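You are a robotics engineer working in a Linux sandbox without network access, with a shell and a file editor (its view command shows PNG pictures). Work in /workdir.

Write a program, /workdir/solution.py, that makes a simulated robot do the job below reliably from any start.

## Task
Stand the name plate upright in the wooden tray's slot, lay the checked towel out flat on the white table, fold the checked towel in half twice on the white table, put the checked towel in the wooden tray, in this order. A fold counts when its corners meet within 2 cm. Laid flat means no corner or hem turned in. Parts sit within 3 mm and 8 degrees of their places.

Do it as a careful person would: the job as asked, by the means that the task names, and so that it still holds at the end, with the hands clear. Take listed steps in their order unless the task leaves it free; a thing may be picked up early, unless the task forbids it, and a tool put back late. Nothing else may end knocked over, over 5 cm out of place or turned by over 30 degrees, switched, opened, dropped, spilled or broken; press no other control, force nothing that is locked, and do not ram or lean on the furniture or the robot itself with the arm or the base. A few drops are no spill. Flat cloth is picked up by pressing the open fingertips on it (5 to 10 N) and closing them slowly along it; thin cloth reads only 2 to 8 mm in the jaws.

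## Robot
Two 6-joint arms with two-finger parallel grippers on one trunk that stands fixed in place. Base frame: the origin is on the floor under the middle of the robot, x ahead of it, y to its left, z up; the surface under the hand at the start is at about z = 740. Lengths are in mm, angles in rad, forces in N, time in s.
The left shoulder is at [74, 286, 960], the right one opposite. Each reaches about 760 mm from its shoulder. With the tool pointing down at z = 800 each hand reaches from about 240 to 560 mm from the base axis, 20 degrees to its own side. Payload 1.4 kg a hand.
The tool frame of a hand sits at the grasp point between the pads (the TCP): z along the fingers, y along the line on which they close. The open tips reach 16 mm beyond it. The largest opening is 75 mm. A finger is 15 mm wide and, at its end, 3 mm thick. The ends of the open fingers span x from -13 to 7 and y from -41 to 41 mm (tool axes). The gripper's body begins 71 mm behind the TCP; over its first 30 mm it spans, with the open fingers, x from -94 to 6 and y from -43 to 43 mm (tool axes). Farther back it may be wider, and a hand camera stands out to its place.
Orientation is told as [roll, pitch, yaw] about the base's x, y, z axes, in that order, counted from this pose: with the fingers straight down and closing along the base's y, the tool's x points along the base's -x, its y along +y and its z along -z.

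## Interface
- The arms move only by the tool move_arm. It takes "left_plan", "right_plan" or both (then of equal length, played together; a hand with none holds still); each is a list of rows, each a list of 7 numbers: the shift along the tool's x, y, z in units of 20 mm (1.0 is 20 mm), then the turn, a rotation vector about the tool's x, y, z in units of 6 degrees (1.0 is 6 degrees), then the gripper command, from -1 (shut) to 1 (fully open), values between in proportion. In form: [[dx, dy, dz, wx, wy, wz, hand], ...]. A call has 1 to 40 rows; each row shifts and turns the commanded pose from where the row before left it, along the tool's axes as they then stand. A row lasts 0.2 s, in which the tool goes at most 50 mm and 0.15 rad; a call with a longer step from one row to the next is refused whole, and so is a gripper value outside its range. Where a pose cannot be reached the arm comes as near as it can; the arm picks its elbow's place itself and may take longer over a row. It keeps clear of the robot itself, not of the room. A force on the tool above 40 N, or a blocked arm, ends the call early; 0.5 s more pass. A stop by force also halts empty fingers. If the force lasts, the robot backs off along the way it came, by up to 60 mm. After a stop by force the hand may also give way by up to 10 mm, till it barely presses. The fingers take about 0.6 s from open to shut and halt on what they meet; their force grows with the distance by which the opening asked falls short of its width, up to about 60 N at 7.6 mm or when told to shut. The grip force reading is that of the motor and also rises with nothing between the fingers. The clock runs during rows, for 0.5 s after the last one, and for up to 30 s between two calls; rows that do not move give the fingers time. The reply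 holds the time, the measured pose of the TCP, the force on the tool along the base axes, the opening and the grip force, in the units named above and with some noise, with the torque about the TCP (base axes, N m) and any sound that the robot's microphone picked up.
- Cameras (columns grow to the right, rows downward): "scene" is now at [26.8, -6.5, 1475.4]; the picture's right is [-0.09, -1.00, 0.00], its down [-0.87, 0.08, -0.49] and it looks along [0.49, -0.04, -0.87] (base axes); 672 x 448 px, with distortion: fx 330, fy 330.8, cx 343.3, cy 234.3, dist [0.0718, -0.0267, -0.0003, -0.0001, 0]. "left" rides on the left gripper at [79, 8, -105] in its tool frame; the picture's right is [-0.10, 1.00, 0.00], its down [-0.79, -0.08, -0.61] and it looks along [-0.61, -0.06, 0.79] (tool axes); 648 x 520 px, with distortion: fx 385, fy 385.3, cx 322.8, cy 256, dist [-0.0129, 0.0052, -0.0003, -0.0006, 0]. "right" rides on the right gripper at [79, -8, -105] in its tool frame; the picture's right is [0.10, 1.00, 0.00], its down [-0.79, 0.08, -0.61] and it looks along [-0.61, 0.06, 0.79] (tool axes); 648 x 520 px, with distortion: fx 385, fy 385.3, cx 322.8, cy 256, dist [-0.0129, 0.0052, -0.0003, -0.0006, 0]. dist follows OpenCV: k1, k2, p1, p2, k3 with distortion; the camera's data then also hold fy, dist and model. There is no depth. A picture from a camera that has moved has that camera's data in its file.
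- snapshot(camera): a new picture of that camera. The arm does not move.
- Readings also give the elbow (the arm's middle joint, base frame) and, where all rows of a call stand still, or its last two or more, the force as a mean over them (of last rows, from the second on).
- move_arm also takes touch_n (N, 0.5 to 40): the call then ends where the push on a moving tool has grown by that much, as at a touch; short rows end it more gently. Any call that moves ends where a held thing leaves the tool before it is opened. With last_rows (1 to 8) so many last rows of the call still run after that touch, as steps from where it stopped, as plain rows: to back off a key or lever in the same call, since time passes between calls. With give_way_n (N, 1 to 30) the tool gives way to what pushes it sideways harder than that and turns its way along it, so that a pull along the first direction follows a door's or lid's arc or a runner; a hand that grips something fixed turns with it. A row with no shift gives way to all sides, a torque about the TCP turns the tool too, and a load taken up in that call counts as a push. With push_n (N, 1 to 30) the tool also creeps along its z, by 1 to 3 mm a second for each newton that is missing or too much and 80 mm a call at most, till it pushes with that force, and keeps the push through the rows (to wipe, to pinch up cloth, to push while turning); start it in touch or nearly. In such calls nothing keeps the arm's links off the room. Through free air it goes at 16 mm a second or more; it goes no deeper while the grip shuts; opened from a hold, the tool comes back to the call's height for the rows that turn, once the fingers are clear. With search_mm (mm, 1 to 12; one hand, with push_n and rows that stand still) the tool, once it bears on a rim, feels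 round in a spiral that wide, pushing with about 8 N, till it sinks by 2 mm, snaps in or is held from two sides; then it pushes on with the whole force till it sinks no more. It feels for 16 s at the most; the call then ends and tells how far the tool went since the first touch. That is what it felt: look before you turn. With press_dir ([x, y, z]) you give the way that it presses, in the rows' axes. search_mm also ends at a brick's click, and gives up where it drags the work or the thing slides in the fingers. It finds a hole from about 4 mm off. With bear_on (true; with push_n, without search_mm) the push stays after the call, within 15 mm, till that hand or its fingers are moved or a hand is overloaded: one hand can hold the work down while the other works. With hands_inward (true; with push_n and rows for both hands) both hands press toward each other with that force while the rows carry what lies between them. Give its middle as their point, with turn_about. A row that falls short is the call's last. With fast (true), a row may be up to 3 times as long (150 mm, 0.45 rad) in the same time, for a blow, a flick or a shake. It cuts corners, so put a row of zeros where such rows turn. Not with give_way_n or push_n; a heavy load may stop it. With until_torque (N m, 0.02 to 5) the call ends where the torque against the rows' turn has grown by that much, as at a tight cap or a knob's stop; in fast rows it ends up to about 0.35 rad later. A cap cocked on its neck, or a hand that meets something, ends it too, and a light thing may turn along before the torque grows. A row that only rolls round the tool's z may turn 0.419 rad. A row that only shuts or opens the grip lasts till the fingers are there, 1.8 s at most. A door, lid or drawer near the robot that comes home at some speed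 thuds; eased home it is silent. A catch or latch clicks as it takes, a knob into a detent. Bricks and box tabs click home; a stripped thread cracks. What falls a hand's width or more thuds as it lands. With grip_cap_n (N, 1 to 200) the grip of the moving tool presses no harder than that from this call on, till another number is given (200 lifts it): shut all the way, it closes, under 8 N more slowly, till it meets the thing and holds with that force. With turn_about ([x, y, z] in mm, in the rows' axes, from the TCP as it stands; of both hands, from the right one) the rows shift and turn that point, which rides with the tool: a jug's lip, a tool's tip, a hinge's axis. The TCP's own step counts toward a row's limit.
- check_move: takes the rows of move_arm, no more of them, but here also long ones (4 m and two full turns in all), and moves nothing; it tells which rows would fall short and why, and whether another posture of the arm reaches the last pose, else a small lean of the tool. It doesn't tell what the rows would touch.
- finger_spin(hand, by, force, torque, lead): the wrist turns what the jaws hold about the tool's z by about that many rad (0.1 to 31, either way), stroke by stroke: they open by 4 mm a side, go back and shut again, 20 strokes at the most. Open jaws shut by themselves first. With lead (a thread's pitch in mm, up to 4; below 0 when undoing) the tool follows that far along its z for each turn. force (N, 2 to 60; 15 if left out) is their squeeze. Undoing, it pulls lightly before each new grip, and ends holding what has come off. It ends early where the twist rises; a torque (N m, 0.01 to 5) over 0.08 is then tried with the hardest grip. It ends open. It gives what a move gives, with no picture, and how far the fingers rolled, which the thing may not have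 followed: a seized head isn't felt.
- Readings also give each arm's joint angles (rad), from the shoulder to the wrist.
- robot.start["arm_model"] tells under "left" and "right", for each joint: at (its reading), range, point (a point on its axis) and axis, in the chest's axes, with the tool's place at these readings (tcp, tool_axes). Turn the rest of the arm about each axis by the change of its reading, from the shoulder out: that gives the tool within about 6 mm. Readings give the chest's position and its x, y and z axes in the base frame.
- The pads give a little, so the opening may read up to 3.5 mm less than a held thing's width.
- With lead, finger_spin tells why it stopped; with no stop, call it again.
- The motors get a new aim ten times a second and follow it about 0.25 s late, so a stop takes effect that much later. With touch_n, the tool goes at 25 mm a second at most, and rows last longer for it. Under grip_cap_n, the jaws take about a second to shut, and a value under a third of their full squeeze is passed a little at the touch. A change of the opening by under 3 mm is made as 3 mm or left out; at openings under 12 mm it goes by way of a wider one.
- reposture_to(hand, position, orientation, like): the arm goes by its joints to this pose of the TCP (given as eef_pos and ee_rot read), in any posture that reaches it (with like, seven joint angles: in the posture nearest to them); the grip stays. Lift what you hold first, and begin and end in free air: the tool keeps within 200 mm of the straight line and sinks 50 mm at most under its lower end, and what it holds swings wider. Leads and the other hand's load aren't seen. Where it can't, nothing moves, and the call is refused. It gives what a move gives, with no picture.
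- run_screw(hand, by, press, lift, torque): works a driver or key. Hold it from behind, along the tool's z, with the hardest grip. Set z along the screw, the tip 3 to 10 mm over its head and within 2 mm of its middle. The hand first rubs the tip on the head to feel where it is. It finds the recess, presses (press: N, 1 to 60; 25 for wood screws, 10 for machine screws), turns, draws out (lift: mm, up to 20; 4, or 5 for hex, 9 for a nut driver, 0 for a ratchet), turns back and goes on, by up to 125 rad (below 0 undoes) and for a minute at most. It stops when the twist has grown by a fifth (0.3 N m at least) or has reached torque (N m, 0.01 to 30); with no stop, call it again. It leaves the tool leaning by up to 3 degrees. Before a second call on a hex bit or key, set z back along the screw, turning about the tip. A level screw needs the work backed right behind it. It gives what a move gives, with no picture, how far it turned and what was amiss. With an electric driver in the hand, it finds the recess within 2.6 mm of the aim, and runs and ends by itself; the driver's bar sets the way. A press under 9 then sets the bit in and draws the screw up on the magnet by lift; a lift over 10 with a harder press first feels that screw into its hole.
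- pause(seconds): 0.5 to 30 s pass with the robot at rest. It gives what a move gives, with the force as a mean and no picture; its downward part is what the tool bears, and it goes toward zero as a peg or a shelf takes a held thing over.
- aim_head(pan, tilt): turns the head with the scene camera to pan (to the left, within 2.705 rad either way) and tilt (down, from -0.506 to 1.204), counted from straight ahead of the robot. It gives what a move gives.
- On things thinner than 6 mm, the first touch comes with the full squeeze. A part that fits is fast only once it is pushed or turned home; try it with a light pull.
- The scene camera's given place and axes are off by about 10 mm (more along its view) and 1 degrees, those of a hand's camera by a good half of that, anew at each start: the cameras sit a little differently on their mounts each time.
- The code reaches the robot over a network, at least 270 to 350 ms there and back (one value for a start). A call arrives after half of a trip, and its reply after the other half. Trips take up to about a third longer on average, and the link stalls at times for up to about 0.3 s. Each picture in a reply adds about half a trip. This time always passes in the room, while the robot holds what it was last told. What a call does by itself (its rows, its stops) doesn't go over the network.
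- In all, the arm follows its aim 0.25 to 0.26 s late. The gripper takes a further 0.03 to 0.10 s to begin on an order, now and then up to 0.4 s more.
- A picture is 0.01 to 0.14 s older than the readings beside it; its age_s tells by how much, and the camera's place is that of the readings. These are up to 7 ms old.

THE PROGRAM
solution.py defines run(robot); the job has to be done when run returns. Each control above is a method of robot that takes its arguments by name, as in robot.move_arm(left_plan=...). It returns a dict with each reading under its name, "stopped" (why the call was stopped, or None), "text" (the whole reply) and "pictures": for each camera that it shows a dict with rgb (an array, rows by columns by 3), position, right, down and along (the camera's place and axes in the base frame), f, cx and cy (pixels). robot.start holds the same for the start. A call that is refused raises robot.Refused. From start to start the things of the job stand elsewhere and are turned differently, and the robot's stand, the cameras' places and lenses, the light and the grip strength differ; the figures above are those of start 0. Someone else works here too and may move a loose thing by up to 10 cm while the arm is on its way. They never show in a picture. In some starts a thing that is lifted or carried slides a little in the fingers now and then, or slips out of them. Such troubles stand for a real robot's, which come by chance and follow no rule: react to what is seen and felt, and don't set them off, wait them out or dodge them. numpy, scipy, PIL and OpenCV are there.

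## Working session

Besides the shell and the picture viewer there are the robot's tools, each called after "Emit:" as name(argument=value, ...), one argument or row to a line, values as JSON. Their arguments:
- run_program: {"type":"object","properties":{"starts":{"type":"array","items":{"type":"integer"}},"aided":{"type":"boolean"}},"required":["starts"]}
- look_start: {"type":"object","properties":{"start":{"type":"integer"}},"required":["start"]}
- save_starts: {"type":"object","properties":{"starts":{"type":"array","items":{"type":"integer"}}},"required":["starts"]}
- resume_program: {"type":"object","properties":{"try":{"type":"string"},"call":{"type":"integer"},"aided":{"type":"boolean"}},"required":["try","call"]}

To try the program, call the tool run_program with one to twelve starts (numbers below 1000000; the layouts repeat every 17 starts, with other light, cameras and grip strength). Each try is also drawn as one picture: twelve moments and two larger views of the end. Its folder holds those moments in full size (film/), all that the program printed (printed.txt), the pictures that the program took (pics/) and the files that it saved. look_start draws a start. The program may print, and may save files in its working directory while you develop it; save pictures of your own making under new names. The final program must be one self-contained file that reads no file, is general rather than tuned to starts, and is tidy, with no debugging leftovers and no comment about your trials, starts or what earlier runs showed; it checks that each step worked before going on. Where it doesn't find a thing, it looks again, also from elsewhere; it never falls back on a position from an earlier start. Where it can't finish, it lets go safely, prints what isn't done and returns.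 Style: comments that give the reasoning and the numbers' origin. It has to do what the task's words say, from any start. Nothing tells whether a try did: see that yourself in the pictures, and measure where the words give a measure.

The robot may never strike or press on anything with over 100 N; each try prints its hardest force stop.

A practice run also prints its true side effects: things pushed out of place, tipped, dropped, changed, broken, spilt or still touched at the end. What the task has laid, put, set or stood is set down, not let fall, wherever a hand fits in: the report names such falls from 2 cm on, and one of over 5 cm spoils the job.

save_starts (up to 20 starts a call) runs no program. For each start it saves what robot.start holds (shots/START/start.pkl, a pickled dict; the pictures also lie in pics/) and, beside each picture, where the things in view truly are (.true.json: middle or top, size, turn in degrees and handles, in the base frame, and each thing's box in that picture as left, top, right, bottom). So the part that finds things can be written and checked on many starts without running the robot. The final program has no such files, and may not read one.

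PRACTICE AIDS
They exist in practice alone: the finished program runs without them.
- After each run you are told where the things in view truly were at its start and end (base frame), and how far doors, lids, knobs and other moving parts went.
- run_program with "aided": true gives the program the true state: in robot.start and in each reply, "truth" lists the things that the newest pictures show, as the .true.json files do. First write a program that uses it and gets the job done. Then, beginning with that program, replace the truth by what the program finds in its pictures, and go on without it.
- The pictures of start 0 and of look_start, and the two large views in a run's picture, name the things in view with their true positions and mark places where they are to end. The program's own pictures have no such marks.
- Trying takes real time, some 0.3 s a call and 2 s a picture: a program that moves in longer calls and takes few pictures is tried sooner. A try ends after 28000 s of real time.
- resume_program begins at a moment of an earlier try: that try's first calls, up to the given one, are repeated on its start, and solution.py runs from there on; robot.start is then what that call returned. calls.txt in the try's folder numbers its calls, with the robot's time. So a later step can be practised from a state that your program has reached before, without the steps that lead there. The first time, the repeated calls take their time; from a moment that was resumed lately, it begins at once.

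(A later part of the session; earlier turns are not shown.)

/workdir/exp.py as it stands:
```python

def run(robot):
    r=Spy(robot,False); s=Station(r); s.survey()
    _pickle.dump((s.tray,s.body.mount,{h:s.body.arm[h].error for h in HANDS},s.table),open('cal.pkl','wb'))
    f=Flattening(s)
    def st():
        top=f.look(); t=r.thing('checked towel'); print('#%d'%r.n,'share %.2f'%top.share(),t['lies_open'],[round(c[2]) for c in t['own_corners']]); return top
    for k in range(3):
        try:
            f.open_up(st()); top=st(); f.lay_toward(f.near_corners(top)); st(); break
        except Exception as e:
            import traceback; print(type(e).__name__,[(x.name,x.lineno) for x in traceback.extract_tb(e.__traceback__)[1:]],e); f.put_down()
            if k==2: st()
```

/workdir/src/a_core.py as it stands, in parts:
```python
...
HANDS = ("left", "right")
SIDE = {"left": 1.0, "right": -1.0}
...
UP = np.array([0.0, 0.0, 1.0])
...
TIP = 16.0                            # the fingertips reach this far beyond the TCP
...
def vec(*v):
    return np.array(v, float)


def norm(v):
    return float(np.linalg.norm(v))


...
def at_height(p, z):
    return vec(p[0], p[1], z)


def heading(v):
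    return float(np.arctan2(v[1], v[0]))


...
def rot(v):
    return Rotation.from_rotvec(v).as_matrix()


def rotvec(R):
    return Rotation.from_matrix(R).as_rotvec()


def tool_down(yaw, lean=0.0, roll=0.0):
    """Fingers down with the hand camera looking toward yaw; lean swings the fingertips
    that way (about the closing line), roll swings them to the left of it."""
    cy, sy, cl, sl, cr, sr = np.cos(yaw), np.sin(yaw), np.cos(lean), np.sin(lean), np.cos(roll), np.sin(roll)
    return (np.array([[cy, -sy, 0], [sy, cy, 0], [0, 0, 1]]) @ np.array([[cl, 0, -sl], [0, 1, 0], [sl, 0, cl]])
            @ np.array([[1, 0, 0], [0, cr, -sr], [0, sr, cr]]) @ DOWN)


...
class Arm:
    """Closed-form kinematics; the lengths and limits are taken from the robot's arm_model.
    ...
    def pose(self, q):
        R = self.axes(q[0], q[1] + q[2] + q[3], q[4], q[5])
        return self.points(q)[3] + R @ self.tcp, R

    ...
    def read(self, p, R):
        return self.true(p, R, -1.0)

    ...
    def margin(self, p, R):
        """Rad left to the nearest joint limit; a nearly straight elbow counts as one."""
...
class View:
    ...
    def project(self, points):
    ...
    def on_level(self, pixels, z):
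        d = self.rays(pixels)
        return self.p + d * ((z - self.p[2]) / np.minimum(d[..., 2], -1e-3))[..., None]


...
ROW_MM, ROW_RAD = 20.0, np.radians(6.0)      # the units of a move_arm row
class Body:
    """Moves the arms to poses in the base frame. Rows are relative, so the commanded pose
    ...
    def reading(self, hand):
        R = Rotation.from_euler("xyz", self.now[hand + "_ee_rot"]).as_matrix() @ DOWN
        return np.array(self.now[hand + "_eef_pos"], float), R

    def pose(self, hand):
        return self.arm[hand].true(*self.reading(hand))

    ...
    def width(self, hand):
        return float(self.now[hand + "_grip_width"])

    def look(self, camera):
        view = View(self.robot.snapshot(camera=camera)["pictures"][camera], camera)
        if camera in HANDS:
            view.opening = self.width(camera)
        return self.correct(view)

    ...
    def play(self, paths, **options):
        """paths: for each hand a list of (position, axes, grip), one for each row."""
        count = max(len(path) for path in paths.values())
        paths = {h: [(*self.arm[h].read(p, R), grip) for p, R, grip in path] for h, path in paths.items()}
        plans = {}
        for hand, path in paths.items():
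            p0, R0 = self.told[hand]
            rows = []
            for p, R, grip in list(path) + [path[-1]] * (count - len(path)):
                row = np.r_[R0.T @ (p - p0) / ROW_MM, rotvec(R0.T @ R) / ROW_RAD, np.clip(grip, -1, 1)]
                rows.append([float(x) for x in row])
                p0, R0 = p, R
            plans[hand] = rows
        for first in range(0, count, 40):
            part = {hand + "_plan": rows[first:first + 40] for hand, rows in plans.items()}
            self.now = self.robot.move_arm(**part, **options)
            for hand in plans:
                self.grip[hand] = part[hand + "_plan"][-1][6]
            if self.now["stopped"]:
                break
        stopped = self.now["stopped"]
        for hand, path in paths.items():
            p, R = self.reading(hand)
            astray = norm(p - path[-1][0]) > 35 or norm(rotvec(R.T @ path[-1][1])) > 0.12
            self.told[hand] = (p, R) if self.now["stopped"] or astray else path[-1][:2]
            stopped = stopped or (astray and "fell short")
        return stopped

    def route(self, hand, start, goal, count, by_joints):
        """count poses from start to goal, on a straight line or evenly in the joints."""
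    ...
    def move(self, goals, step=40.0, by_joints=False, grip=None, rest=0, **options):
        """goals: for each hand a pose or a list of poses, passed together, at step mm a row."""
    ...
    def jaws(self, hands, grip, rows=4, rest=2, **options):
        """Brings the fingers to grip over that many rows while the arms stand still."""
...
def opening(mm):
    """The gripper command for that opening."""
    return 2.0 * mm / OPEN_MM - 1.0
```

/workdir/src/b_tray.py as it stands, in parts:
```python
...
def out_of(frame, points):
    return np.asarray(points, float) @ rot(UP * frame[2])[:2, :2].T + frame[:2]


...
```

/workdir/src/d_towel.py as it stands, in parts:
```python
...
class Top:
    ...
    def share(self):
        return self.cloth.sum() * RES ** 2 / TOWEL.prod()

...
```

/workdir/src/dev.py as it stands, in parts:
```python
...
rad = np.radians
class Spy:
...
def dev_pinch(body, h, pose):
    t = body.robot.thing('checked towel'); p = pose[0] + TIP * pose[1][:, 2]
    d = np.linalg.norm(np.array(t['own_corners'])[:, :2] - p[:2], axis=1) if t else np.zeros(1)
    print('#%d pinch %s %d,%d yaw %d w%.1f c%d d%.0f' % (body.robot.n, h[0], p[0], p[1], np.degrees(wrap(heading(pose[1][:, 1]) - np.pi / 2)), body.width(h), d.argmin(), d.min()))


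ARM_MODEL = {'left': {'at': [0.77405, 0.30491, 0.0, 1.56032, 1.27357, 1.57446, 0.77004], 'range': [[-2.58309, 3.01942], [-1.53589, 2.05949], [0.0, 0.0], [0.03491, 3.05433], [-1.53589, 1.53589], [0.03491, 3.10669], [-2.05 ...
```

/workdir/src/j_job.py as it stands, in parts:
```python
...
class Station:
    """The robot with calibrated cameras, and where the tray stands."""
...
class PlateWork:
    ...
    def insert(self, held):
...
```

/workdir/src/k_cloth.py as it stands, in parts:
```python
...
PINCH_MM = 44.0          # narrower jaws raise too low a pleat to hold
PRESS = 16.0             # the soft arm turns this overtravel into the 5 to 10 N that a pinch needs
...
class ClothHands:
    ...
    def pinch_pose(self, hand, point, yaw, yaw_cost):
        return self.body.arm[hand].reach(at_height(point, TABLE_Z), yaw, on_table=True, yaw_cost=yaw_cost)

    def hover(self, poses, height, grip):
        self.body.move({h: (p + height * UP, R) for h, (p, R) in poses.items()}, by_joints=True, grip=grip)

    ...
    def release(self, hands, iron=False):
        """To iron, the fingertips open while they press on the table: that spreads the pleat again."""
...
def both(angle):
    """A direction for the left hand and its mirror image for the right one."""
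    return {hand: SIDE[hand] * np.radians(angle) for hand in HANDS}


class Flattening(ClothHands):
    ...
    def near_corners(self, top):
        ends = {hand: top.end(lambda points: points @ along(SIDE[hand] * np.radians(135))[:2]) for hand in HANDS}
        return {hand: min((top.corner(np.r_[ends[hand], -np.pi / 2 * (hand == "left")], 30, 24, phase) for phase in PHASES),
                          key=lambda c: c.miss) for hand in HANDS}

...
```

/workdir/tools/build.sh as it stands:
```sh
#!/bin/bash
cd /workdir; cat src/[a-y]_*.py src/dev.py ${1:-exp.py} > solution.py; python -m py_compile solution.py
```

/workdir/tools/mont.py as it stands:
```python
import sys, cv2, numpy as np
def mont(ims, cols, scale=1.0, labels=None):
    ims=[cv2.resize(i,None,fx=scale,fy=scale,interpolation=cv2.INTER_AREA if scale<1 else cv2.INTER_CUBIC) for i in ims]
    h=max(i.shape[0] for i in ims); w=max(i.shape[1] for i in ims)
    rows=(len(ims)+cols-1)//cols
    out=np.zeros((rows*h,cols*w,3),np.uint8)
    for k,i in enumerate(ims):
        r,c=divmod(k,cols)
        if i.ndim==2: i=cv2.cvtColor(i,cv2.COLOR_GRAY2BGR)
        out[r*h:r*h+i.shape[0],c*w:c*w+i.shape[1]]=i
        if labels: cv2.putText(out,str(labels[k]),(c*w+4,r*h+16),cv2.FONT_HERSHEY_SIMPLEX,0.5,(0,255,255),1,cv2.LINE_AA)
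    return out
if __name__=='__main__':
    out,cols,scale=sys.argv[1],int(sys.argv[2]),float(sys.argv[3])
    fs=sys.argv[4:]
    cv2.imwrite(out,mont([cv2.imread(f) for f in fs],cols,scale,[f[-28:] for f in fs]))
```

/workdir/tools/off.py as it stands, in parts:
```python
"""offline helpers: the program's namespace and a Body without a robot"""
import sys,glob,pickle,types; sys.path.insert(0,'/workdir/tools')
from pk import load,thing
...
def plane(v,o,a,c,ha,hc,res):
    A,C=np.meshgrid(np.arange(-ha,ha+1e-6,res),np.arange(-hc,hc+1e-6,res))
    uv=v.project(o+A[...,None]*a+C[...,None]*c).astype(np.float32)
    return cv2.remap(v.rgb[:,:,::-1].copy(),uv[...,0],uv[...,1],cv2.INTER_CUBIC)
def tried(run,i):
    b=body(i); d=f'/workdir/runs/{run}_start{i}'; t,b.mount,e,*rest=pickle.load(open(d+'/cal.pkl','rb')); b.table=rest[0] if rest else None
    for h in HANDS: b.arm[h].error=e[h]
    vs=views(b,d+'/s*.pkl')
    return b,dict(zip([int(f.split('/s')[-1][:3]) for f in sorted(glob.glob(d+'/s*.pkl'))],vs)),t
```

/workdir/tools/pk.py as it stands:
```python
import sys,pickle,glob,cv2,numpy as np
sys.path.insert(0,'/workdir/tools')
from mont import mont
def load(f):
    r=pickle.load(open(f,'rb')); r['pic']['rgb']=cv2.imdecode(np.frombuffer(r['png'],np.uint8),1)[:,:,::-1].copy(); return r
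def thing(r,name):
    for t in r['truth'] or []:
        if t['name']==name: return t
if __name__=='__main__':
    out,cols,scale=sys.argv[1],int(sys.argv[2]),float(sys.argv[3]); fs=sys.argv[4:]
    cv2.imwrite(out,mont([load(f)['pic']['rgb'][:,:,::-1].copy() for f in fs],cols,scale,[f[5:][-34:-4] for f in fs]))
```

Emit:
run_program(
  starts=[0,3,7,8,11,14],
  aided=true,
)

```text
start 0: the program ran to its end; ended at 317 s after 119 calls; force stops 0; side effects: none; picture: runs/034_start0/film.png
truly, at the start (base frame, mm): name plate middle [210.0, -448.0, 768.0], turned -102.0 degrees; checked towel middle [447.0, 238.0, 759.0], its own corners [[408.0, 245.0, 741.0], [339.0, 164.0, 770.0], [445.0, 144.0, 741.0], [608.0, 287.0, 741.0]], 30% lying open; white table top [480.0, -55.0, 740.0], turned -90.0 degrees; linen tray top [470.0, -420.0, 746.0], turned -90.0 degrees; wooden tray middle [461.0, -420.0, 755.0], turned -90.0 degrees
truly, at the end (base frame, mm): name plate middle [210.0, -448.0, 768.0], turned -102.0 degrees; checked towel middle [412.0, 5.0, 742.0], its own corners [[324.0, -215.0, 741.0], [560.0, -203.0, 745.0], [556.0, 225.0, 741.0], [269.0, 196.0, 744.0]], 89% lying open; white table top [480.0, -55.0, 740.0], turned -90.0 degrees; linen tray top [470.0, -420.0, 746.0], turned -90.0 degrees; wooden tray middle [461.0, -420.0, 755.0], turned -90.0 degrees
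#27 share 0.27 0.3 [741, 770, 741, 741]
#32 pinch l 572,268 yaw -81 w1.9 c3 d30
#40 pinch r 356,50 yaw -5 w3.0 c1 d25
  span 330 lag 18
Lost [('open_up', 1302)] 
#53 share 0.48 0.53 [760, 743, 741, 758]
#58 pinch l 538,102 yaw -76 w0.0 c2 d55
#62 pinch l 538,102 yaw -76 w0.0 c2 d65
Lost [('open_up', 1286), ('pinch_end', 1182), ('pinch', 1165)] 
#64 share 0.49 0.54 [759, 743, 741, 750]
#69 pinch l 572,104 yaw -57 w1.9 c2 d41
#77 pinch r 378,-26 yaw 5 w2.7 c0 d62
  span 414 lag 18
#93 pinch r 408,-140 yaw 90 w2.3 c1 d32
  span 387 lag 22
#102 share 0.87 0.93 [741, 744, 741, 749]
corner l (1, 1) 0.28/0.16 0.42/0.53 [-6. -2.] [-84.  -85.5]
corner r (1, 0) 0.16/0.10 0.33/0.20 [-2.  2.] [3.  1.5]
#109 pinch l 443,183 yaw -84 w2.7 c3 d24
#109 pinch r 455,-212 yaw 93 w2.7 c0 d15
  span 425 lag 4
#119 share 0.82 0.89 [741, 745, 741, 744]

start 3: the program ran to its end; ended at 351 s after 134 calls; force stops 0; side effects: none; picture: runs/034_start3/film.png
truly, at the start (base frame, mm): name plate middle [210.0, -361.0, 768.0], turned -75.0 degrees; checked towel middle [397.0, 238.0, 759.0], its own corners [[358.0, 245.0, 741.0], [289.0, 164.0, 770.0], [395.0, 144.0, 741.0], [558.0, 287.0, 741.0]], 30% lying open; white table top [430.0, -55.0, 740.0], turned -90.0 degrees; linen tray top [420.0, -420.0, 746.0], turned -90.0 degrees; wooden tray middle [411.0, -420.0, 755.0], turned -90.0 degrees
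truly, at the end (base frame, mm): name plate middle [210.0, -361.0, 768.0], turned -75.0 degrees; checked towel middle [340.0, -56.0, 748.0], its own corners [[377.0, -167.0, 754.0], [404.0, -154.0, 741.0], [527.0, -54.0, 741.0], [353.0, 181.0, 743.0]], 48% lying open; white table top [430.0, -55.0, 740.0], turned -90.0 degrees; linen tray top [420.0, -420.0, 746.0], turned -90.0 degrees; wooden tray middle [411.0, -420.0, 755.0], turned -90.0 degrees
#27 share 0.26 0.3 [741, 770, 741, 741]
#32 pinch l 516,270 yaw -69 w2.0 c3 d27
#40 pinch r 372,56 yaw -37 w2.7 c0 d28
  span 368 lag 14
Lost [('open_up', 1302)] 
#55 share 0.68 0.75 [742, 742, 741, 746]
#60 pinch l 524,142 yaw -62 w2.0 c2 d33
#68 pinch r 360,-4 yaw 0 w2.3 c0 d60
  span 414 lag 14
#85 pinch r 444,-110 yaw 52 w2.0 c1 d42
  span 373 lag 21
#94 share 0.88 0.96 [746, 750, 741, 742]
corner l (1, 1) 0.15/0.08 0.28/0.21 [0. 0.] [-88.5 -90. ]
corner r (1, 0) 0.24/0.13 0.34/0.38 [-2.  8.] [1.5 0. ]
#101 pinch l 410,182 yaw -88 w0.0 c3 d31
#101 pinch r 415,-211 yaw 91 w2.3 c0 d24
#105 pinch l 410,182 yaw -88 w0.0 c3 d27
Lost [('lay_toward', 1337), ('pinch', 1165)] 
#110 share 0.79 0.86 [741, 752, 741, 742]
#115 pinch l 416,168 yaw 47 w2.0 c3 d26
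#123 pinch r 386,44 yaw -15 w2.7 c1 d76
  span 286 lag 14
Lost [('open_up', 1302)] 
#134 share 0.42 0.48 [754, 741, 741, 743]

start 7: the program ran to its end; ended at 208 s after 75 calls; force stops 0; side effects: none; picture: runs/034_start7/film.png
truly, at the start (base frame, mm): name plate middle [358.0, -180.0, 768.0], turned -115.0 degrees; checked towel middle [547.0, 388.0, 759.0], its own corners [[508.0, 395.0, 741.0], [439.0, 314.0, 770.0], [545.0, 294.0, 741.0], [708.0, 437.0, 741.0]], 30% lying open; white table top [580.0, 95.0, 740.0], turned -90.0 degrees; linen tray top [570.0, -270.0, 746.0], turned -90.0 degrees; wooden tray middle [561.0, -270.0, 755.0], turned -90.0 degrees
truly, at the end (base frame, mm): name plate middle [358.0, -180.0, 768.0], turned -115.0 degrees; checked towel middle [481.0, 112.0, 744.0], its own corners [[684.0, 101.0, 741.0], [470.0, -129.0, 741.0], [559.0, 65.0, 742.0], [464.0, 357.0, 741.0]], 61% lying open; white table top [580.0, 95.0, 740.0], turned -90.0 degrees; linen tray top [570.0, -270.0, 746.0], turned -90.0 degrees
#27 share 0.25 0.3 [741, 770, 741, 741]
#32 pinch l 662,428 yaw -12 w2.2 c3 d39
#40 pinch r 340,40 yaw -10 w2.4 c1 d40
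  span 341 lag 19
Lost [('open_up', 1302)] 
#53 share 0.52 0.59 [741, 741, 742, 741]
#58 pinch l 542,120 yaw -101 w0.0 c0 d72
#62 pinch l 542,120 yaw -101 w0.0 c2 d67
Lost [('open_up', 1286), ('pinch_end', 1182), ('pinch', 1165)] 
#64 share 0.53 0.61 [741, 741, 742, 741]
#69 pinch l 590,106 yaw -69 w0.0 c0 d67
#73 pinch l 590,106 yaw -69 w0.0 c2 d51
Lost [('open_up', 1286), ('pinch_end', 1182), ('pinch', 1165)] 
#75 share 0.53 0.61 [741, 741, 742, 741]

start 8: the program ran to its end; ended at 312 s after 115 calls; force stops 0; side effects: none; picture: runs/034_start8/film.png
truly, at the start (base frame, mm): name plate middle [329.0, -442.0, 768.0], turned -107.0 degrees; checked towel middle [497.0, 188.0, 759.0], its own corners [[458.0, 195.0, 741.0], [389.0, 114.0, 770.0], [495.0, 94.0, 741.0], [658.0, 237.0, 741.0]], 30% lying open; white table top [530.0, -105.0, 740.0], turned -90.0 degrees; linen tray top [520.0, -470.0, 746.0], turned -90.0 degrees; wooden tray middle [511.0, -470.0, 755.0], turned -90.0 degrees
truly, at the end (base frame, mm): name plate middle [329.0, -442.0, 768.0], turned -107.0 degrees; checked towel middle [392.0, 8.0, 743.0], its own corners [[250.0, -213.0, 741.0], [544.0, -199.0, 754.0], [531.0, 231.0, 741.0], [294.0, 208.0, 741.0]], 88% lying open; white table top [530.0, -105.0, 740.0], turned -90.0 degrees; linen tray top [520.0, -470.0, 746.0], turned -90.0 degrees; wooden tray middle [511.0, -470.0, 755.0], turned -90.0 degrees
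#27 share 0.25 0.3 [741, 770, 741, 741]
#32 pinch l 616,230 yaw -59 w2.3 c3 d32
#40 pinch r 408,42 yaw 0 w2.3 c0 d34
  span 354 lag 12
Lost [('open_up', 1302)] 
#54 share 0.60 0.67 [741, 742, 741, 749]
#59 pinch l 544,100 yaw -74 w0.0 c2 d48
#63 pinch l 544,100 yaw -74 w2.3 c2 d31
#71 pinch r 398,-2 yaw 15 w3.4 c0 d67
  span 412 lag 16
#88 pinch r 412,-118 yaw 90 w1.9 c1 d40
  span 388 lag 28
#98 share 0.81 0.87 [754, 754, 741, 741]
corner l (1, 1) 0.32/0.60 0.42/0.71 [-12. -14.] [-94.5 -90. ]
corner r (1, 0) 0.23/0.17 0.34/0.16 [2. 0.] [-4.5 -4.5]
#105 pinch l 502,191 yaw -94 w2.3 c3 d16
#105 pinch r 448,-190 yaw 85 w2.7 c0 d26
  span 420 lag 12
#115 share 0.80 0.88 [741, 754, 741, 741]

start 11: the program ran to its end; ended at 296 s after 105 calls; force stops 0; side effects: none; picture: runs/034_start11/film.png
truly, at the start (base frame, mm): name plate middle [181.0, -220.0, 768.0], turned -94.0 degrees; checked towel middle [397.0, 388.0, 759.0], its own corners [[358.0, 395.0, 741.0], [289.0, 314.0, 770.0], [395.0, 294.0, 741.0], [558.0, 437.0, 741.0]], 30% lying open; white table top [430.0, 95.0, 740.0], turned -90.0 degrees; linen tray top [420.0, -270.0, 746.0], turned -90.0 degrees; wooden tray middle [411.0, -270.0, 755.0], turned -90.0 degrees
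truly, at the end (base frame, mm): name plate middle [181.0, -220.0, 768.0], turned -94.0 degrees; checked towel middle [349.0, 119.0, 748.0], its own corners [[479.0, 26.0, 741.0], [281.0, -113.0, 741.0], [499.0, 236.0, 741.0], [403.0, 233.0, 742.0]], 45% lying open; white table top [430.0, 95.0, 740.0], turned -90.0 degrees; linen tray top [420.0, -270.0, 746.0], turned -90.0 degrees; wooden tray middle [411.0, -270.0, 755.0], turned -90.0 degrees
#27 share 0.27 0.3 [741, 770, 741, 741]
#32 pinch l 522,420 yaw -71 w2.5 c3 d9
#40 pinch r 504,10 yaw 0 w3.9 c1 d39
  span 420 lag 16
Refused [('open_up', 1305), ('pinch_end', 1181), ('hover', 1146), ('move', 347), ('play', 305), ('call', 1360), ('call', 67), ('_answer', 53)] row 16 steps farther than a row can; nothing moved
#57 share 0.39 0.43 [741, 741, 741, 741]
#62 pinch l 288,-62 yaw -15 w3.4 c1 d35
Lost [('open_up', 1292)] 
#69 share 0.28 0.31 [742, 741, 741, 745]
#74 pinch l 480,176 yaw 20 w2.3 c3 d10
#82 pinch r 386,74 yaw -25 w2.2 c1 d40
  span 418 lag 15
Refused [('open_up', 1305), ('pinch_end', 1181), ('hover', 1146), ('move', 347), ('play', 305), ('call', 1360), ('call', 67), ('_answer', 53)] row 16 steps farther than a row can; nothing moved
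#103 share 0.39 0.45 [741, 741, 741, 742]

start 14: the program ran to its end; ended at 129 s after 57 calls; force stops 0; side effects: none; picture: runs/034_start14/film.png
truly, at the start (base frame, mm): name plate middle [335.0, -290.0, 768.0], turned -83.0 degrees; checked towel middle [547.0, 338.0, 759.0], its own corners [[508.0, 345.0, 741.0], [439.0, 264.0, 770.0], [545.0, 244.0, 741.0], [708.0, 387.0, 741.0]], 30% lying open; white table top [580.0, 45.0, 740.0], turned -90.0 degrees; linen tray top [570.0, -320.0, 746.0], turned -90.0 degrees; wooden tray middle [561.0, -320.0, 755.0], turned -90.0 degrees
truly, at the end (base frame, mm): name plate middle [335.0, -290.0, 768.0], turned -83.0 degrees; checked towel middle [370.0, 38.0, 746.0], its own corners [[564.0, -5.0, 741.0], [412.0, -94.0, 753.0], [451.0, 7.0, 742.0], [385.0, 231.0, 741.0]], 50% lying open; white table top [580.0, 45.0, 740.0], turned -90.0 degrees; linen tray top [570.0, -320.0, 746.0], turned -90.0 degrees; wooden tray middle [561.0, -320.0, 755.0], turned -90.0 degrees
#27 share 0.26 0.3 [741, 770, 741, 741]
Refused [('open_up', 1286), ('pinch_end', 1181), ('hover', 1146), ('move', 347), ('play', 305), ('call', 1360), ('call', 67), ('_answer', 53)] row 12 steps farther than a row can; nothing moved
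#28 share 0.26 0.3 [741, 770, 741, 741]
#33 pinch l 670,362 yaw -22 w1.9 c3 d28
#41 pinch r 336,40 yaw 2 w2.6 c1 d48
  span 343 lag 20
Lost [('open_up', 1302)] 
#54 share 0.43 0.5 [741, 753, 742, 741]
Refused [('open_up', 1286), ('pinch_end', 1181), ('hover', 1146), ('move', 347), ('play', 305), ('call', 1360), ('call', 67), ('_answer', 53)] row 17 steps farther than a row can; nothing moved
#55 share 0.43 0.5 [741, 753, 742, 741]
```

```bash
cd /workdir && FIRST=5 COLS=5 python tools/seq.py tmp/a.png 034 2.2 0 3 8 11
```

```text
(no output)
```

View /workdir/tmp/a.png

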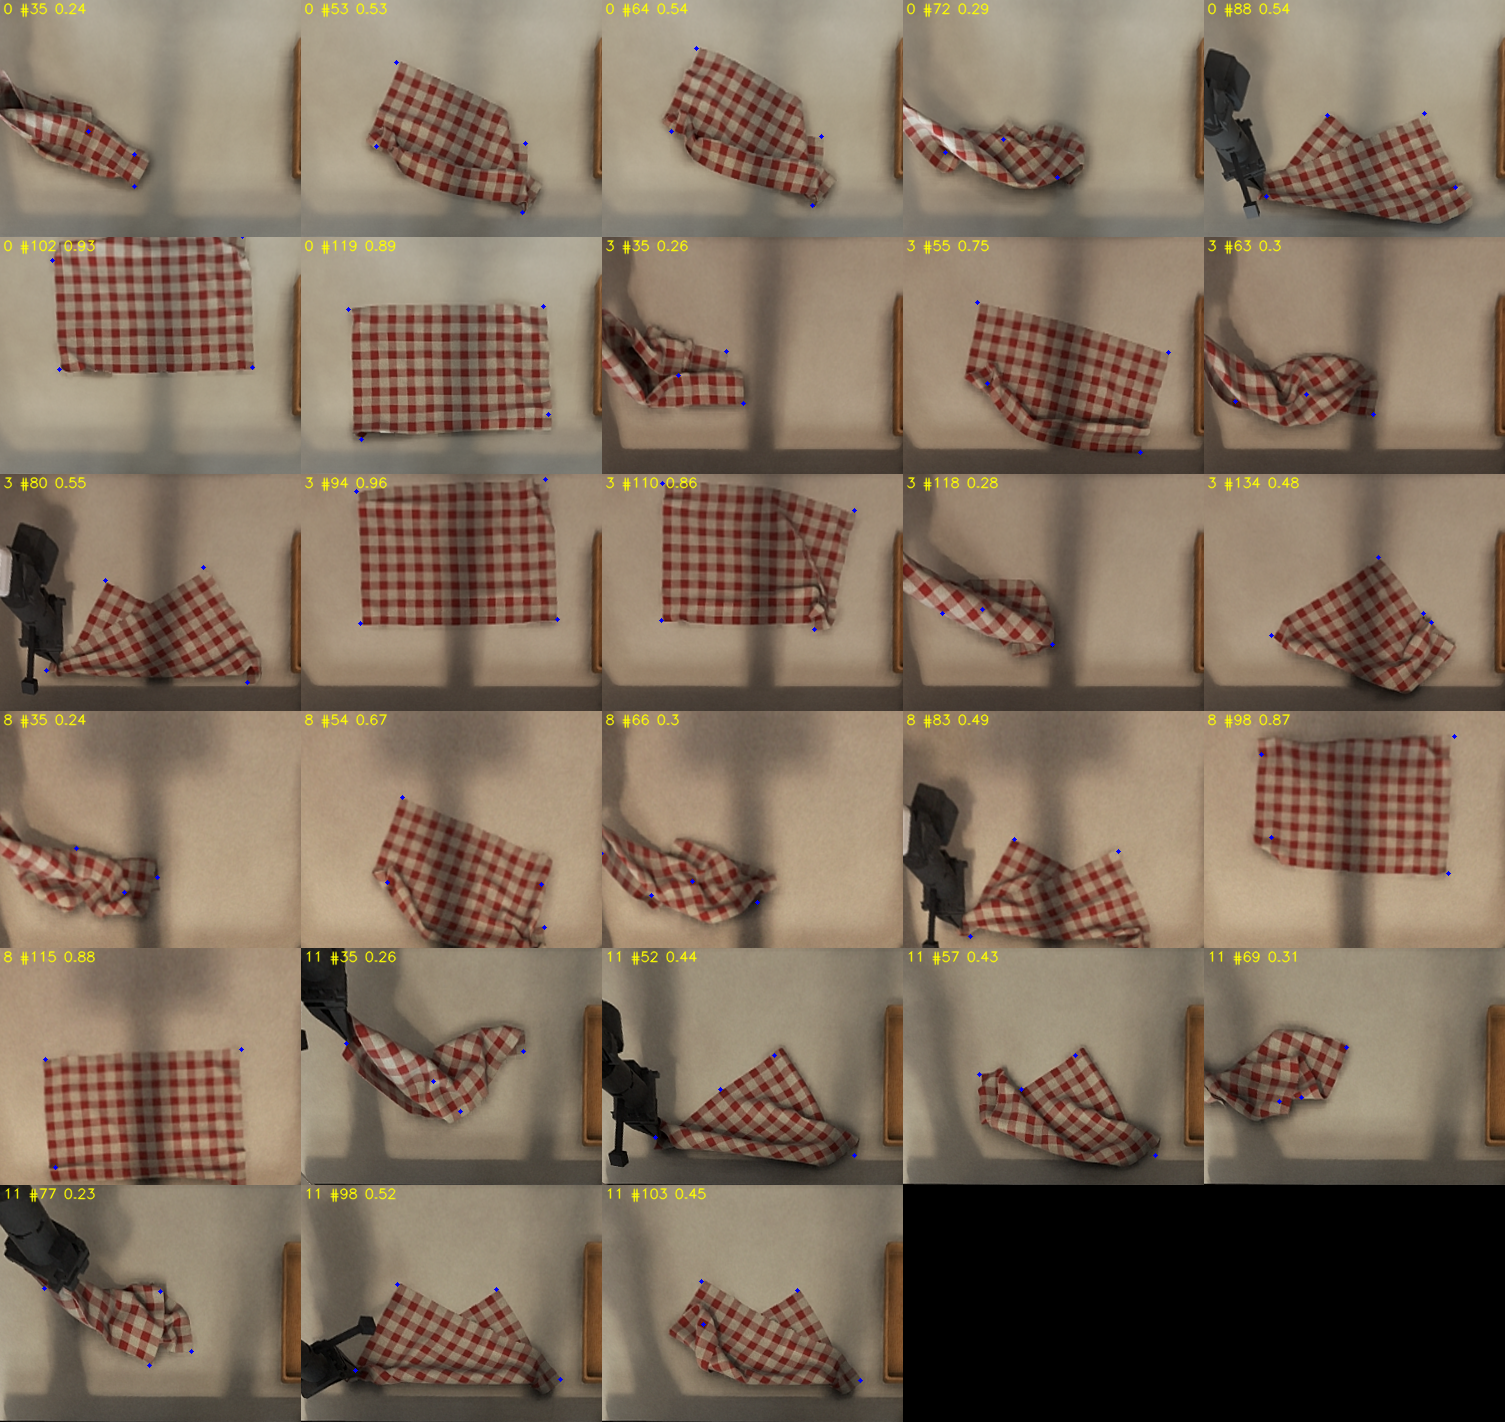

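```bash
cd /workdir && cat > tools/big.py <<'E'
"""big.py out res cols run:start:call ... : top views centred on the towel"""
import sys; sys.path.insert(0,'/workdir/tools')
from off import *
out,res,cols=sys.argv[1],float(sys.argv[2]),int(sys.argv[3]); ims=[]; cache={}
for a in sys.argv[4:]:
    run,i,k=a.split(':'); i=int(i); k=int(k)
    if (run,i) not in cache: cache[run,i]=tried(run,i)
    b,vs,t=cache[run,i]; k=k if k>=0 else [n for n,v in vs.items() if v.camera=='scene'][k]; v=vs[k]; tw=thing(v.rec,'checked towel'); tc=np.array(tw['own_corners'])
    c=at_height((tc.min(0)+tc.max(0))/2,741.5); im=plane(v,c,vec(0,-1,0),vec(-1,0,0),260,200,res)
    im=np.clip(im*(215/np.percentile(im.max(2),90)),0,255).astype(np.uint8)
    for q in tc:
        z=q[2]; q=v.on_level(v.project(q),741.5)-c; q=(int((260-q[1])/res),int((200-q[0])/res))
        cv2.circle(im,q,2,(255,0,0),-1); cv2.putText(im,'%d'%(z-741),(q[0]+4,q[1]+12),0,0.4,(255,0,0),1)
    cv2.putText(im,'%s:%d #%d %s'%(run,i,k,tw['lies_open']),(3,13),0,0.45,(0,0,0),1,cv2.LINE_AA); ims.append(im)
cv2.imwrite(out,mont(ims,cols))
E
python tools/big.py tmp/a.png 1.0 3 034:0:102 034:3:94 034:8:98 034:0:119 034:3:110 034:8:115 && python tools/pk.py tmp/b.png 4 0.55 runs/034_start0/s10[45]*.pkl runs/034_start3/s09[67]*.pkl
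```

```text
(no output)
```

View /workdir/tmp/a.png

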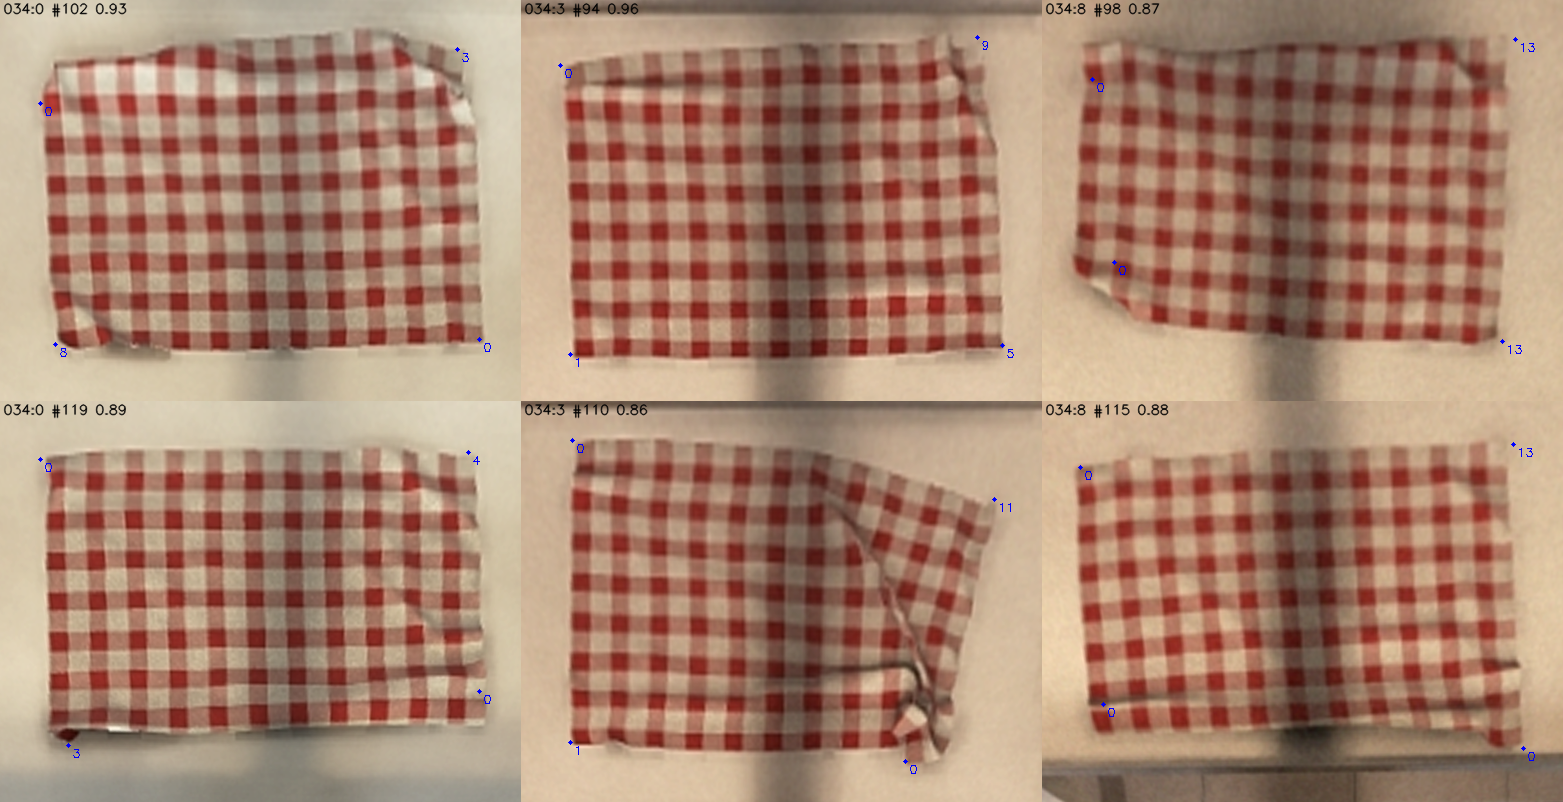

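View /workdir/tmp/b.png

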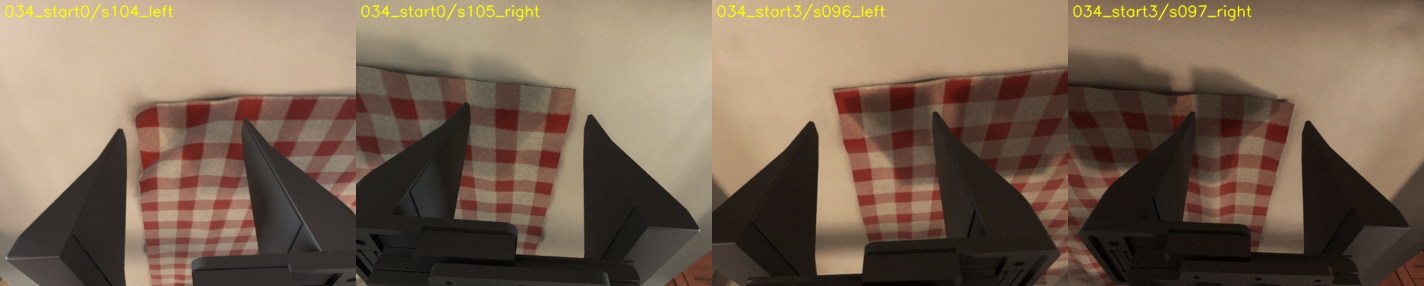

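```bash
cd /workdir && for r in 017 015; do echo == $r; awk '/^def run/{f=1} f' runs/${r}_start0/solution.py | cut -c1-220; done; awk '/^def pinch/{f=1} /^def run/{f=0} f' runs/017_start0/solution.py | cut -c1-200 | head -70
```

```text
== 017
def run(robot):
    x=X(robot); b=x.b; x.robot.v=False
    x.pinch({'left':((316,240),-85),'right':((342,-141),95)},look=True)
    def two(xx,z,lean,w=384,yaw=90):
        o={}
        for h in HANDS:
            s=SIDE[h]; R=rot(vec(0,-rad(lean),0))@tool_down(-s*rad(yaw)); p=vec(xx,50+s*w/2,z)-TIP*R[:,2]
            o[h]=(p,R)
            if b.arm[h].margin(p,R)<0.05: print('margin',h,xx,z,lean,b.arm[h].margin(p,R))
        return o
    x.seq([two(360,850,5),two(480,1020,30),two(620,1100,55),two(700,1090,60)],step=35,rest=3)
    x.tw()
    for h in HANDS: b.look(h)
    for q in [two(690,1040,55),two(610,960,45),two(520,870,25),two(440,800,10),two(370,770,0),two(320,755,0)]:
        b.move(q,step=25); x.tw(False)
    x.tw()
    b.move(two(315,732,0),step=10)
    x.release(HANDS,op=50)
    for h in HANDS: b.look(h)
    x.park(); x.tw()
== 015
def run(robot):
    x=X(robot); b=x.b; x.robot.v=False
    x.pinch({'left':((314,208),-45),'right':((336,-145),45)},look=True)
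    def two(xx,z,lean,w=355,yaw=35):
        return {'left':x.P('left',(xx,50+w/2,z),-yaw,lean),'right':x.P('right',(xx,50-w/2,z),yaw,lean)}
    x.seq([two(360,850,10),two(480,1020,35),two(620,1100,55),two(700,1080,60)],step=35,rest=3)
    x.tw()
    for q in [two(690,1040,55),two(610,960,45),two(520,870,30),two(440,800,20),two(370,770,10),two(320,755,0)]:
        b.move(q,step=25); x.tw(False)
    x.tw()
    b.move(two(315,738,0),step=10)
    x.release(HANDS,op=50)
    for h in HANDS: b.look(h)
    x.park(); x.tw()
```

```bash
cd /workdir && python - <<'E'
s=open('src/a_core.py').read()
i=s.index("        plans = {}\n"); j=s.index("        for first in range(0, count, 40):")
s=s[:i]+'''        plans, last = {h: [] for h in paths}, dict(self.told)
        for k in range(count):
            ends = {h: path[min(k, len(path) - 1)] for h, path in paths.items()}
            parts = max(max(norm(p - last[h][0]) / 49, norm(rotvec(last[h][1].T @ R)) / 0.148)
                        for h, (p, R, _) in ends.items())       # a row goes 50 mm and 0.15 rad at the most
            for hand, (*end, grip) in ends.items():
                for p, R in self.route(hand, last[hand], end, int(parts) + 1, False):
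                    p0, R0 = last[hand]
                    row = np.r_[R0.T @ (p - p0) / ROW_MM, rotvec(R0.T @ R) / ROW_RAD, np.clip(grip, -1, 1)]
                    plans[hand].append([float(x) for x in row])
                    last[hand] = p, R
'''+s[j:]
s=s.replace("        for first in range(0, count, 40):","        for first in range(0, max(map(len, plans.values())), 40):")
open('src/a_core.py','w').write(s)

s=open('src/dev.py').read()
s=s.replace("ARM_MODEL =",'''def resumed(robot, cal):
    r = Spy(robot, False); s = Station.__new__(Station); b = s.body = Body.__new__(Body); s.robot = b.robot = r
    b.now = r.pause(seconds=0.5); A = np.array
    b.arm = {h: Arm(ARM_MODEL[h], A(b.now["chest position"], float)) for h in HANDS}
    for h in HANDS: b.arm[h].error = A(cal['error'][h])
    b.grip = {h: 1.0 if b.width(h) > 60 else opening(b.width(h)) if b.width(h) > 8 else -1.0 for h in HANDS}
    b.told = {h: b.reading(h) for h in HANDS}
    b.mount = {c: A(m) for c, m in cal['mount'].items()}; b.seat = {h: (A(p), A(R)) for h, (p, R) in cal['seat'].items()}
    s.tray, s.table, s.near = A(cal['tray']), tuple(A(cal['table'])), 'right'
    save_cal(s)
    return r, s


def save_cal(s):
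    _pickle.dump((s.tray, s.body.mount, {h: s.body.arm[h].error for h in HANDS}, s.table), open('cal.pkl', 'wb'))


def blame(e):
    import traceback
    print(type(e).__name__, ' '.join('%s:%d' % (x.name, x.lineno) for x in traceback.extract_tb(e.__traceback__)[1:]), e)


ARM_MODEL =''',1)
open('src/dev.py','w').write(s)
E
cat > tools/embed.py <<'E'
"""embed.py run start : CAL literal for resumed runs"""
import sys; sys.path.insert(0,'/workdir/tools')
from off import *
run,i=sys.argv[1],int(sys.argv[2]); t,m,e,table=pickle.load(open(f'runs/{run}_start{i}/cal.pkl','rb'))[:4]; b=body(i)
L=lambda a: np.round(np.array(a,float),6).tolist()
print('CAL =',dict(tray=L(t),table=L(table),mount={c:L(v) for c,v in m.items()},error={c:L(v) for c,v in e.items()},seat={h:(L(p),L(R)) for h,(p,R) in b.seat.items()}))
E
python tools/embed.py 034 3 > tmp/cal3.py
cat > tmp/lab.py <<'E'

class Lab(Flattening):
    def st(self,tag=''):
        top=self.look(); r=self.body.robot; t=r.thing('checked towel'); print('#%d'%r.n,tag,'share %.2f'%top.share(),t['lies_open'],[round(c[2]-741) for c in t['own_corners']]); return top
    def level(self,poses,tag):
        b=self.body
        print(tag,' '.join('%s roll %.1f lean %.1f off %s F%s'%(h[0],np.degrees(b.pose(h)[1][2,1]),np.degrees(b.pose(h)[1][2,0]-R[2,0]),(b.pose(h)[0]-p),np.array(b.now[h+'_wrist_force'])) for h,(p,R) in poses.items()))
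    def pinch(self, poses, inward):
        body = self.body
        self.hover(poses, 30, opening(PINCH_MM))
        body.move({h: (p + 12 * UP, R) for h, (p, R) in poses.items()}, step=9, rest=1); self.level(poses,'hover')
        body.move({h: (p - PRESS * UP, R) for h, (p, R) in poses.items()}, step=9, rest=2); self.level(poses,'press')
        if body.jaws(poses, -1.0, rows=5): body.jaws(poses, -1.0, rows=2)
        self.level(poses,'shut')
        body.move({h: (p + 20 * UP, R) for h, (p, R) in poses.items()}, step=14)
        for hand, (p, R) in poses.items():
            dev_pinch(body,hand,(p,R))
            if body.width(hand) > 0.5: self.holds[hand] = inward[hand] - heading(R[:, 1]) + np.pi / 2
        if len(self.holds)<2: raise Lost
    def two(self,x,z,tilt,y,span):
        o={}
        for h in HANDS:
            R=rot(vec(0,-rad(tilt),0))@tool_down(-SIDE[h]*np.pi/2); p=vec(x,y+SIDE[h]*span/2,z)-TIP*R[:,2]; o[h]=(p,R)
            if self.body.arm[h].margin(p,R)<0.05: print('margin',h,x,z,tilt,self.body.arm[h].margin(p,R))
        return o
    def seq(self,qs,**k):
        r=self.body.move({h:[q[h] for q in qs] for h in HANDS},**k)
        if r: print('STOP',r)
    def snap(self):
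        for h in HANDS: self.body.look(h)
    def near_poses(self,top,inset=(14,32)):
        poses={}
        for hand,(miss,flaw,frame,phase) in self.near_corners(top).items():
            poses[hand]=self.pinch_pose(hand,out_of(frame,inset if hand=='left' else inset[::-1]),frame[2] if hand=='left' else frame[2]+np.pi/2,3)
        return poses
E
cat > tmp/e.py <<'E'

def run(robot):
    r,s=resumed(robot,CAL); f=Lab(s); b=s.body
    try:
        top=f.st(); poses=f.near_poses(top); f.pinch(poses,both(-45)); f.snap()
        y=0; w=408
        f.seq([f.two(420,850,5,y,400),f.two(480,1020,30,y,w),f.two(620,1060,50,y,w),f.two(660,1040,55,y,w)],step=35); f.snap()
        f.seq([f.two(590,960,45,y,w),f.two(500,870,25,y,w),f.two(420,810,10,y,w),f.two(340,790,0,y,w)],step=25); f.snap()
        f.seq([f.two(300,785,-35,y,w)],step=25); f.snap()
        f.seq([f.two(300,755,-35,y,w)],step=10); f.snap()
        f.seq([f.two(300,748,0,y,w)],step=10); f.snap()
        f.release(HANDS,iron=True); f.snap(); f.st()
    except Exception as e: blame(e)
E
cat tmp/cal3.py tmp/lab.py tmp/e.py > exp.py && tools/build.sh && python -c "import solution"
```

```text
(no output)
```

Emit:
resume_program(
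  try="034_start3",
  call=94,
  aided=true,
)

```text
start 3: the program ran to its end; ended at 246 s after 7 calls; force stops 0; side effects: linen towel is still touched; picture: runs/035_start3/film.png
truly, at the start (base frame, mm): name plate middle [210.0, -361.0, 768.0], turned -75.0 degrees; checked towel middle [397.0, 238.0, 759.0], its own corners [[358.0, 245.0, 741.0], [289.0, 164.0, 770.0], [395.0, 144.0, 741.0], [558.0, 287.0, 741.0]], 30% lying open; white table top [430.0, -55.0, 740.0], turned -90.0 degrees; linen tray top [420.0, -420.0, 746.0], turned -90.0 degrees; wooden tray middle [411.0, -420.0, 755.0], turned -90.0 degrees
truly, at the end (base frame, mm): name plate middle [210.0, -361.0, 768.0], turned -75.0 degrees; checked towel middle [535.0, -15.0, 743.0], its own corners [[412.0, -234.0, 741.0], [681.0, -217.0, 751.0], [679.0, 202.0, 741.0], [382.0, 197.0, 742.0]], 94% lying open; white table top [430.0, -55.0, 740.0], turned -90.0 degrees; linen tray top [420.0, -420.0, 746.0], turned -90.0 degrees; wooden tray middle [411.0, -420.0, 755.0], turned -90.0 degrees
#2  share 0.88 0.96 [5, 9, 0, 1]
hover l roll 0.4 lean -0.4 off [-1.8 -4.4 16.9] F[ 0.2 -0.2  0.9] r roll -0.3 lean -0.5 off [ 0.6  3.2 17.3] F[-0.5  1.4  0. ]
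press l roll 0.3 lean -0.2 off [-1.8 -4.4  1.9] F[-1.9  0.3  8. ] r roll -0.3 lean -0.5 off [1.9 4.2 1.8] F[-0.6  0.2  8.9]
shut l roll 0.3 lean 0.4 off [-2.  -3.2  1.4] F[-1.5  0.3  8.4] r roll -0.8 lean 0.3 off [3.2 3.2 1.6] F[-1.   0.9  9. ]
#7 pinch l 410,182 yaw -88 w0.0 c3 d32
#7 pinch r 417,-219 yaw 91 w2.3 c0 d16
Lost pinch:1433
```

```bash
cd /workdir && cat > tmp/e.py <<'E'

def run(robot):
    r,s=resumed(robot,CAL); f=Lab(s); b=s.body
    try:
        top=f.st(); poses=f.near_poses(top)
        f.hover(poses, 30, opening(PINCH_MM))
        b.move({h: (p + 12 * UP, R) for h, (p, R) in poses.items()}, step=9, rest=1)
        b.move({h: (p - PRESS * UP, R) for h, (p, R) in poses.items()}, step=9, rest=2); f.snap()
        for w in (34,22,0):
            b.jaws(HANDS,opening(w),rows=2); f.snap()
    except Exception as e: blame(e)
E
cat tmp/cal3.py tmp/lab.py tmp/e.py > exp.py && tools/build.sh
```

```text
(no output)
```

Emit:
resume_program(
  try="034_start3",
  call=94,
  aided=true,
)

```text
start 3: the program ran to its end; ended at 253 s after 16 calls; force stops 0; side effects: linen towel is still touched; picture: runs/036_start3/film.png
truly, at the start (base frame, mm): name plate middle [210.0, -361.0, 768.0], turned -75.0 degrees; checked towel middle [397.0, 238.0, 759.0], its own corners [[358.0, 245.0, 741.0], [289.0, 164.0, 770.0], [395.0, 144.0, 741.0], [558.0, 287.0, 741.0]], 30% lying open; white table top [430.0, -55.0, 740.0], turned -90.0 degrees; linen tray top [420.0, -420.0, 746.0], turned -90.0 degrees; wooden tray middle [411.0, -420.0, 755.0], turned -90.0 degrees
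truly, at the end (base frame, mm): name plate middle [210.0, -361.0, 768.0], turned -75.0 degrees; checked towel middle [538.0, -13.0, 742.0], its own corners [[412.0, -233.0, 741.0], [684.0, -216.0, 751.0], [678.0, 205.0, 741.0], [403.0, 201.0, 741.0]], 92% lying open; white table top [430.0, -55.0, 740.0], turned -90.0 degrees; wooden tray middle [411.0, -420.0, 755.0], turned -90.0 degrees
#2  share 0.88 0.96 [5, 9, 0, 1]
```

```bash
cd /workdir && python tools/pk.py tmp/b.png 4 0.6 runs/036_start3/s*left.pkl runs/036_start3/s*right.pkl
```

```text
(no output)
```

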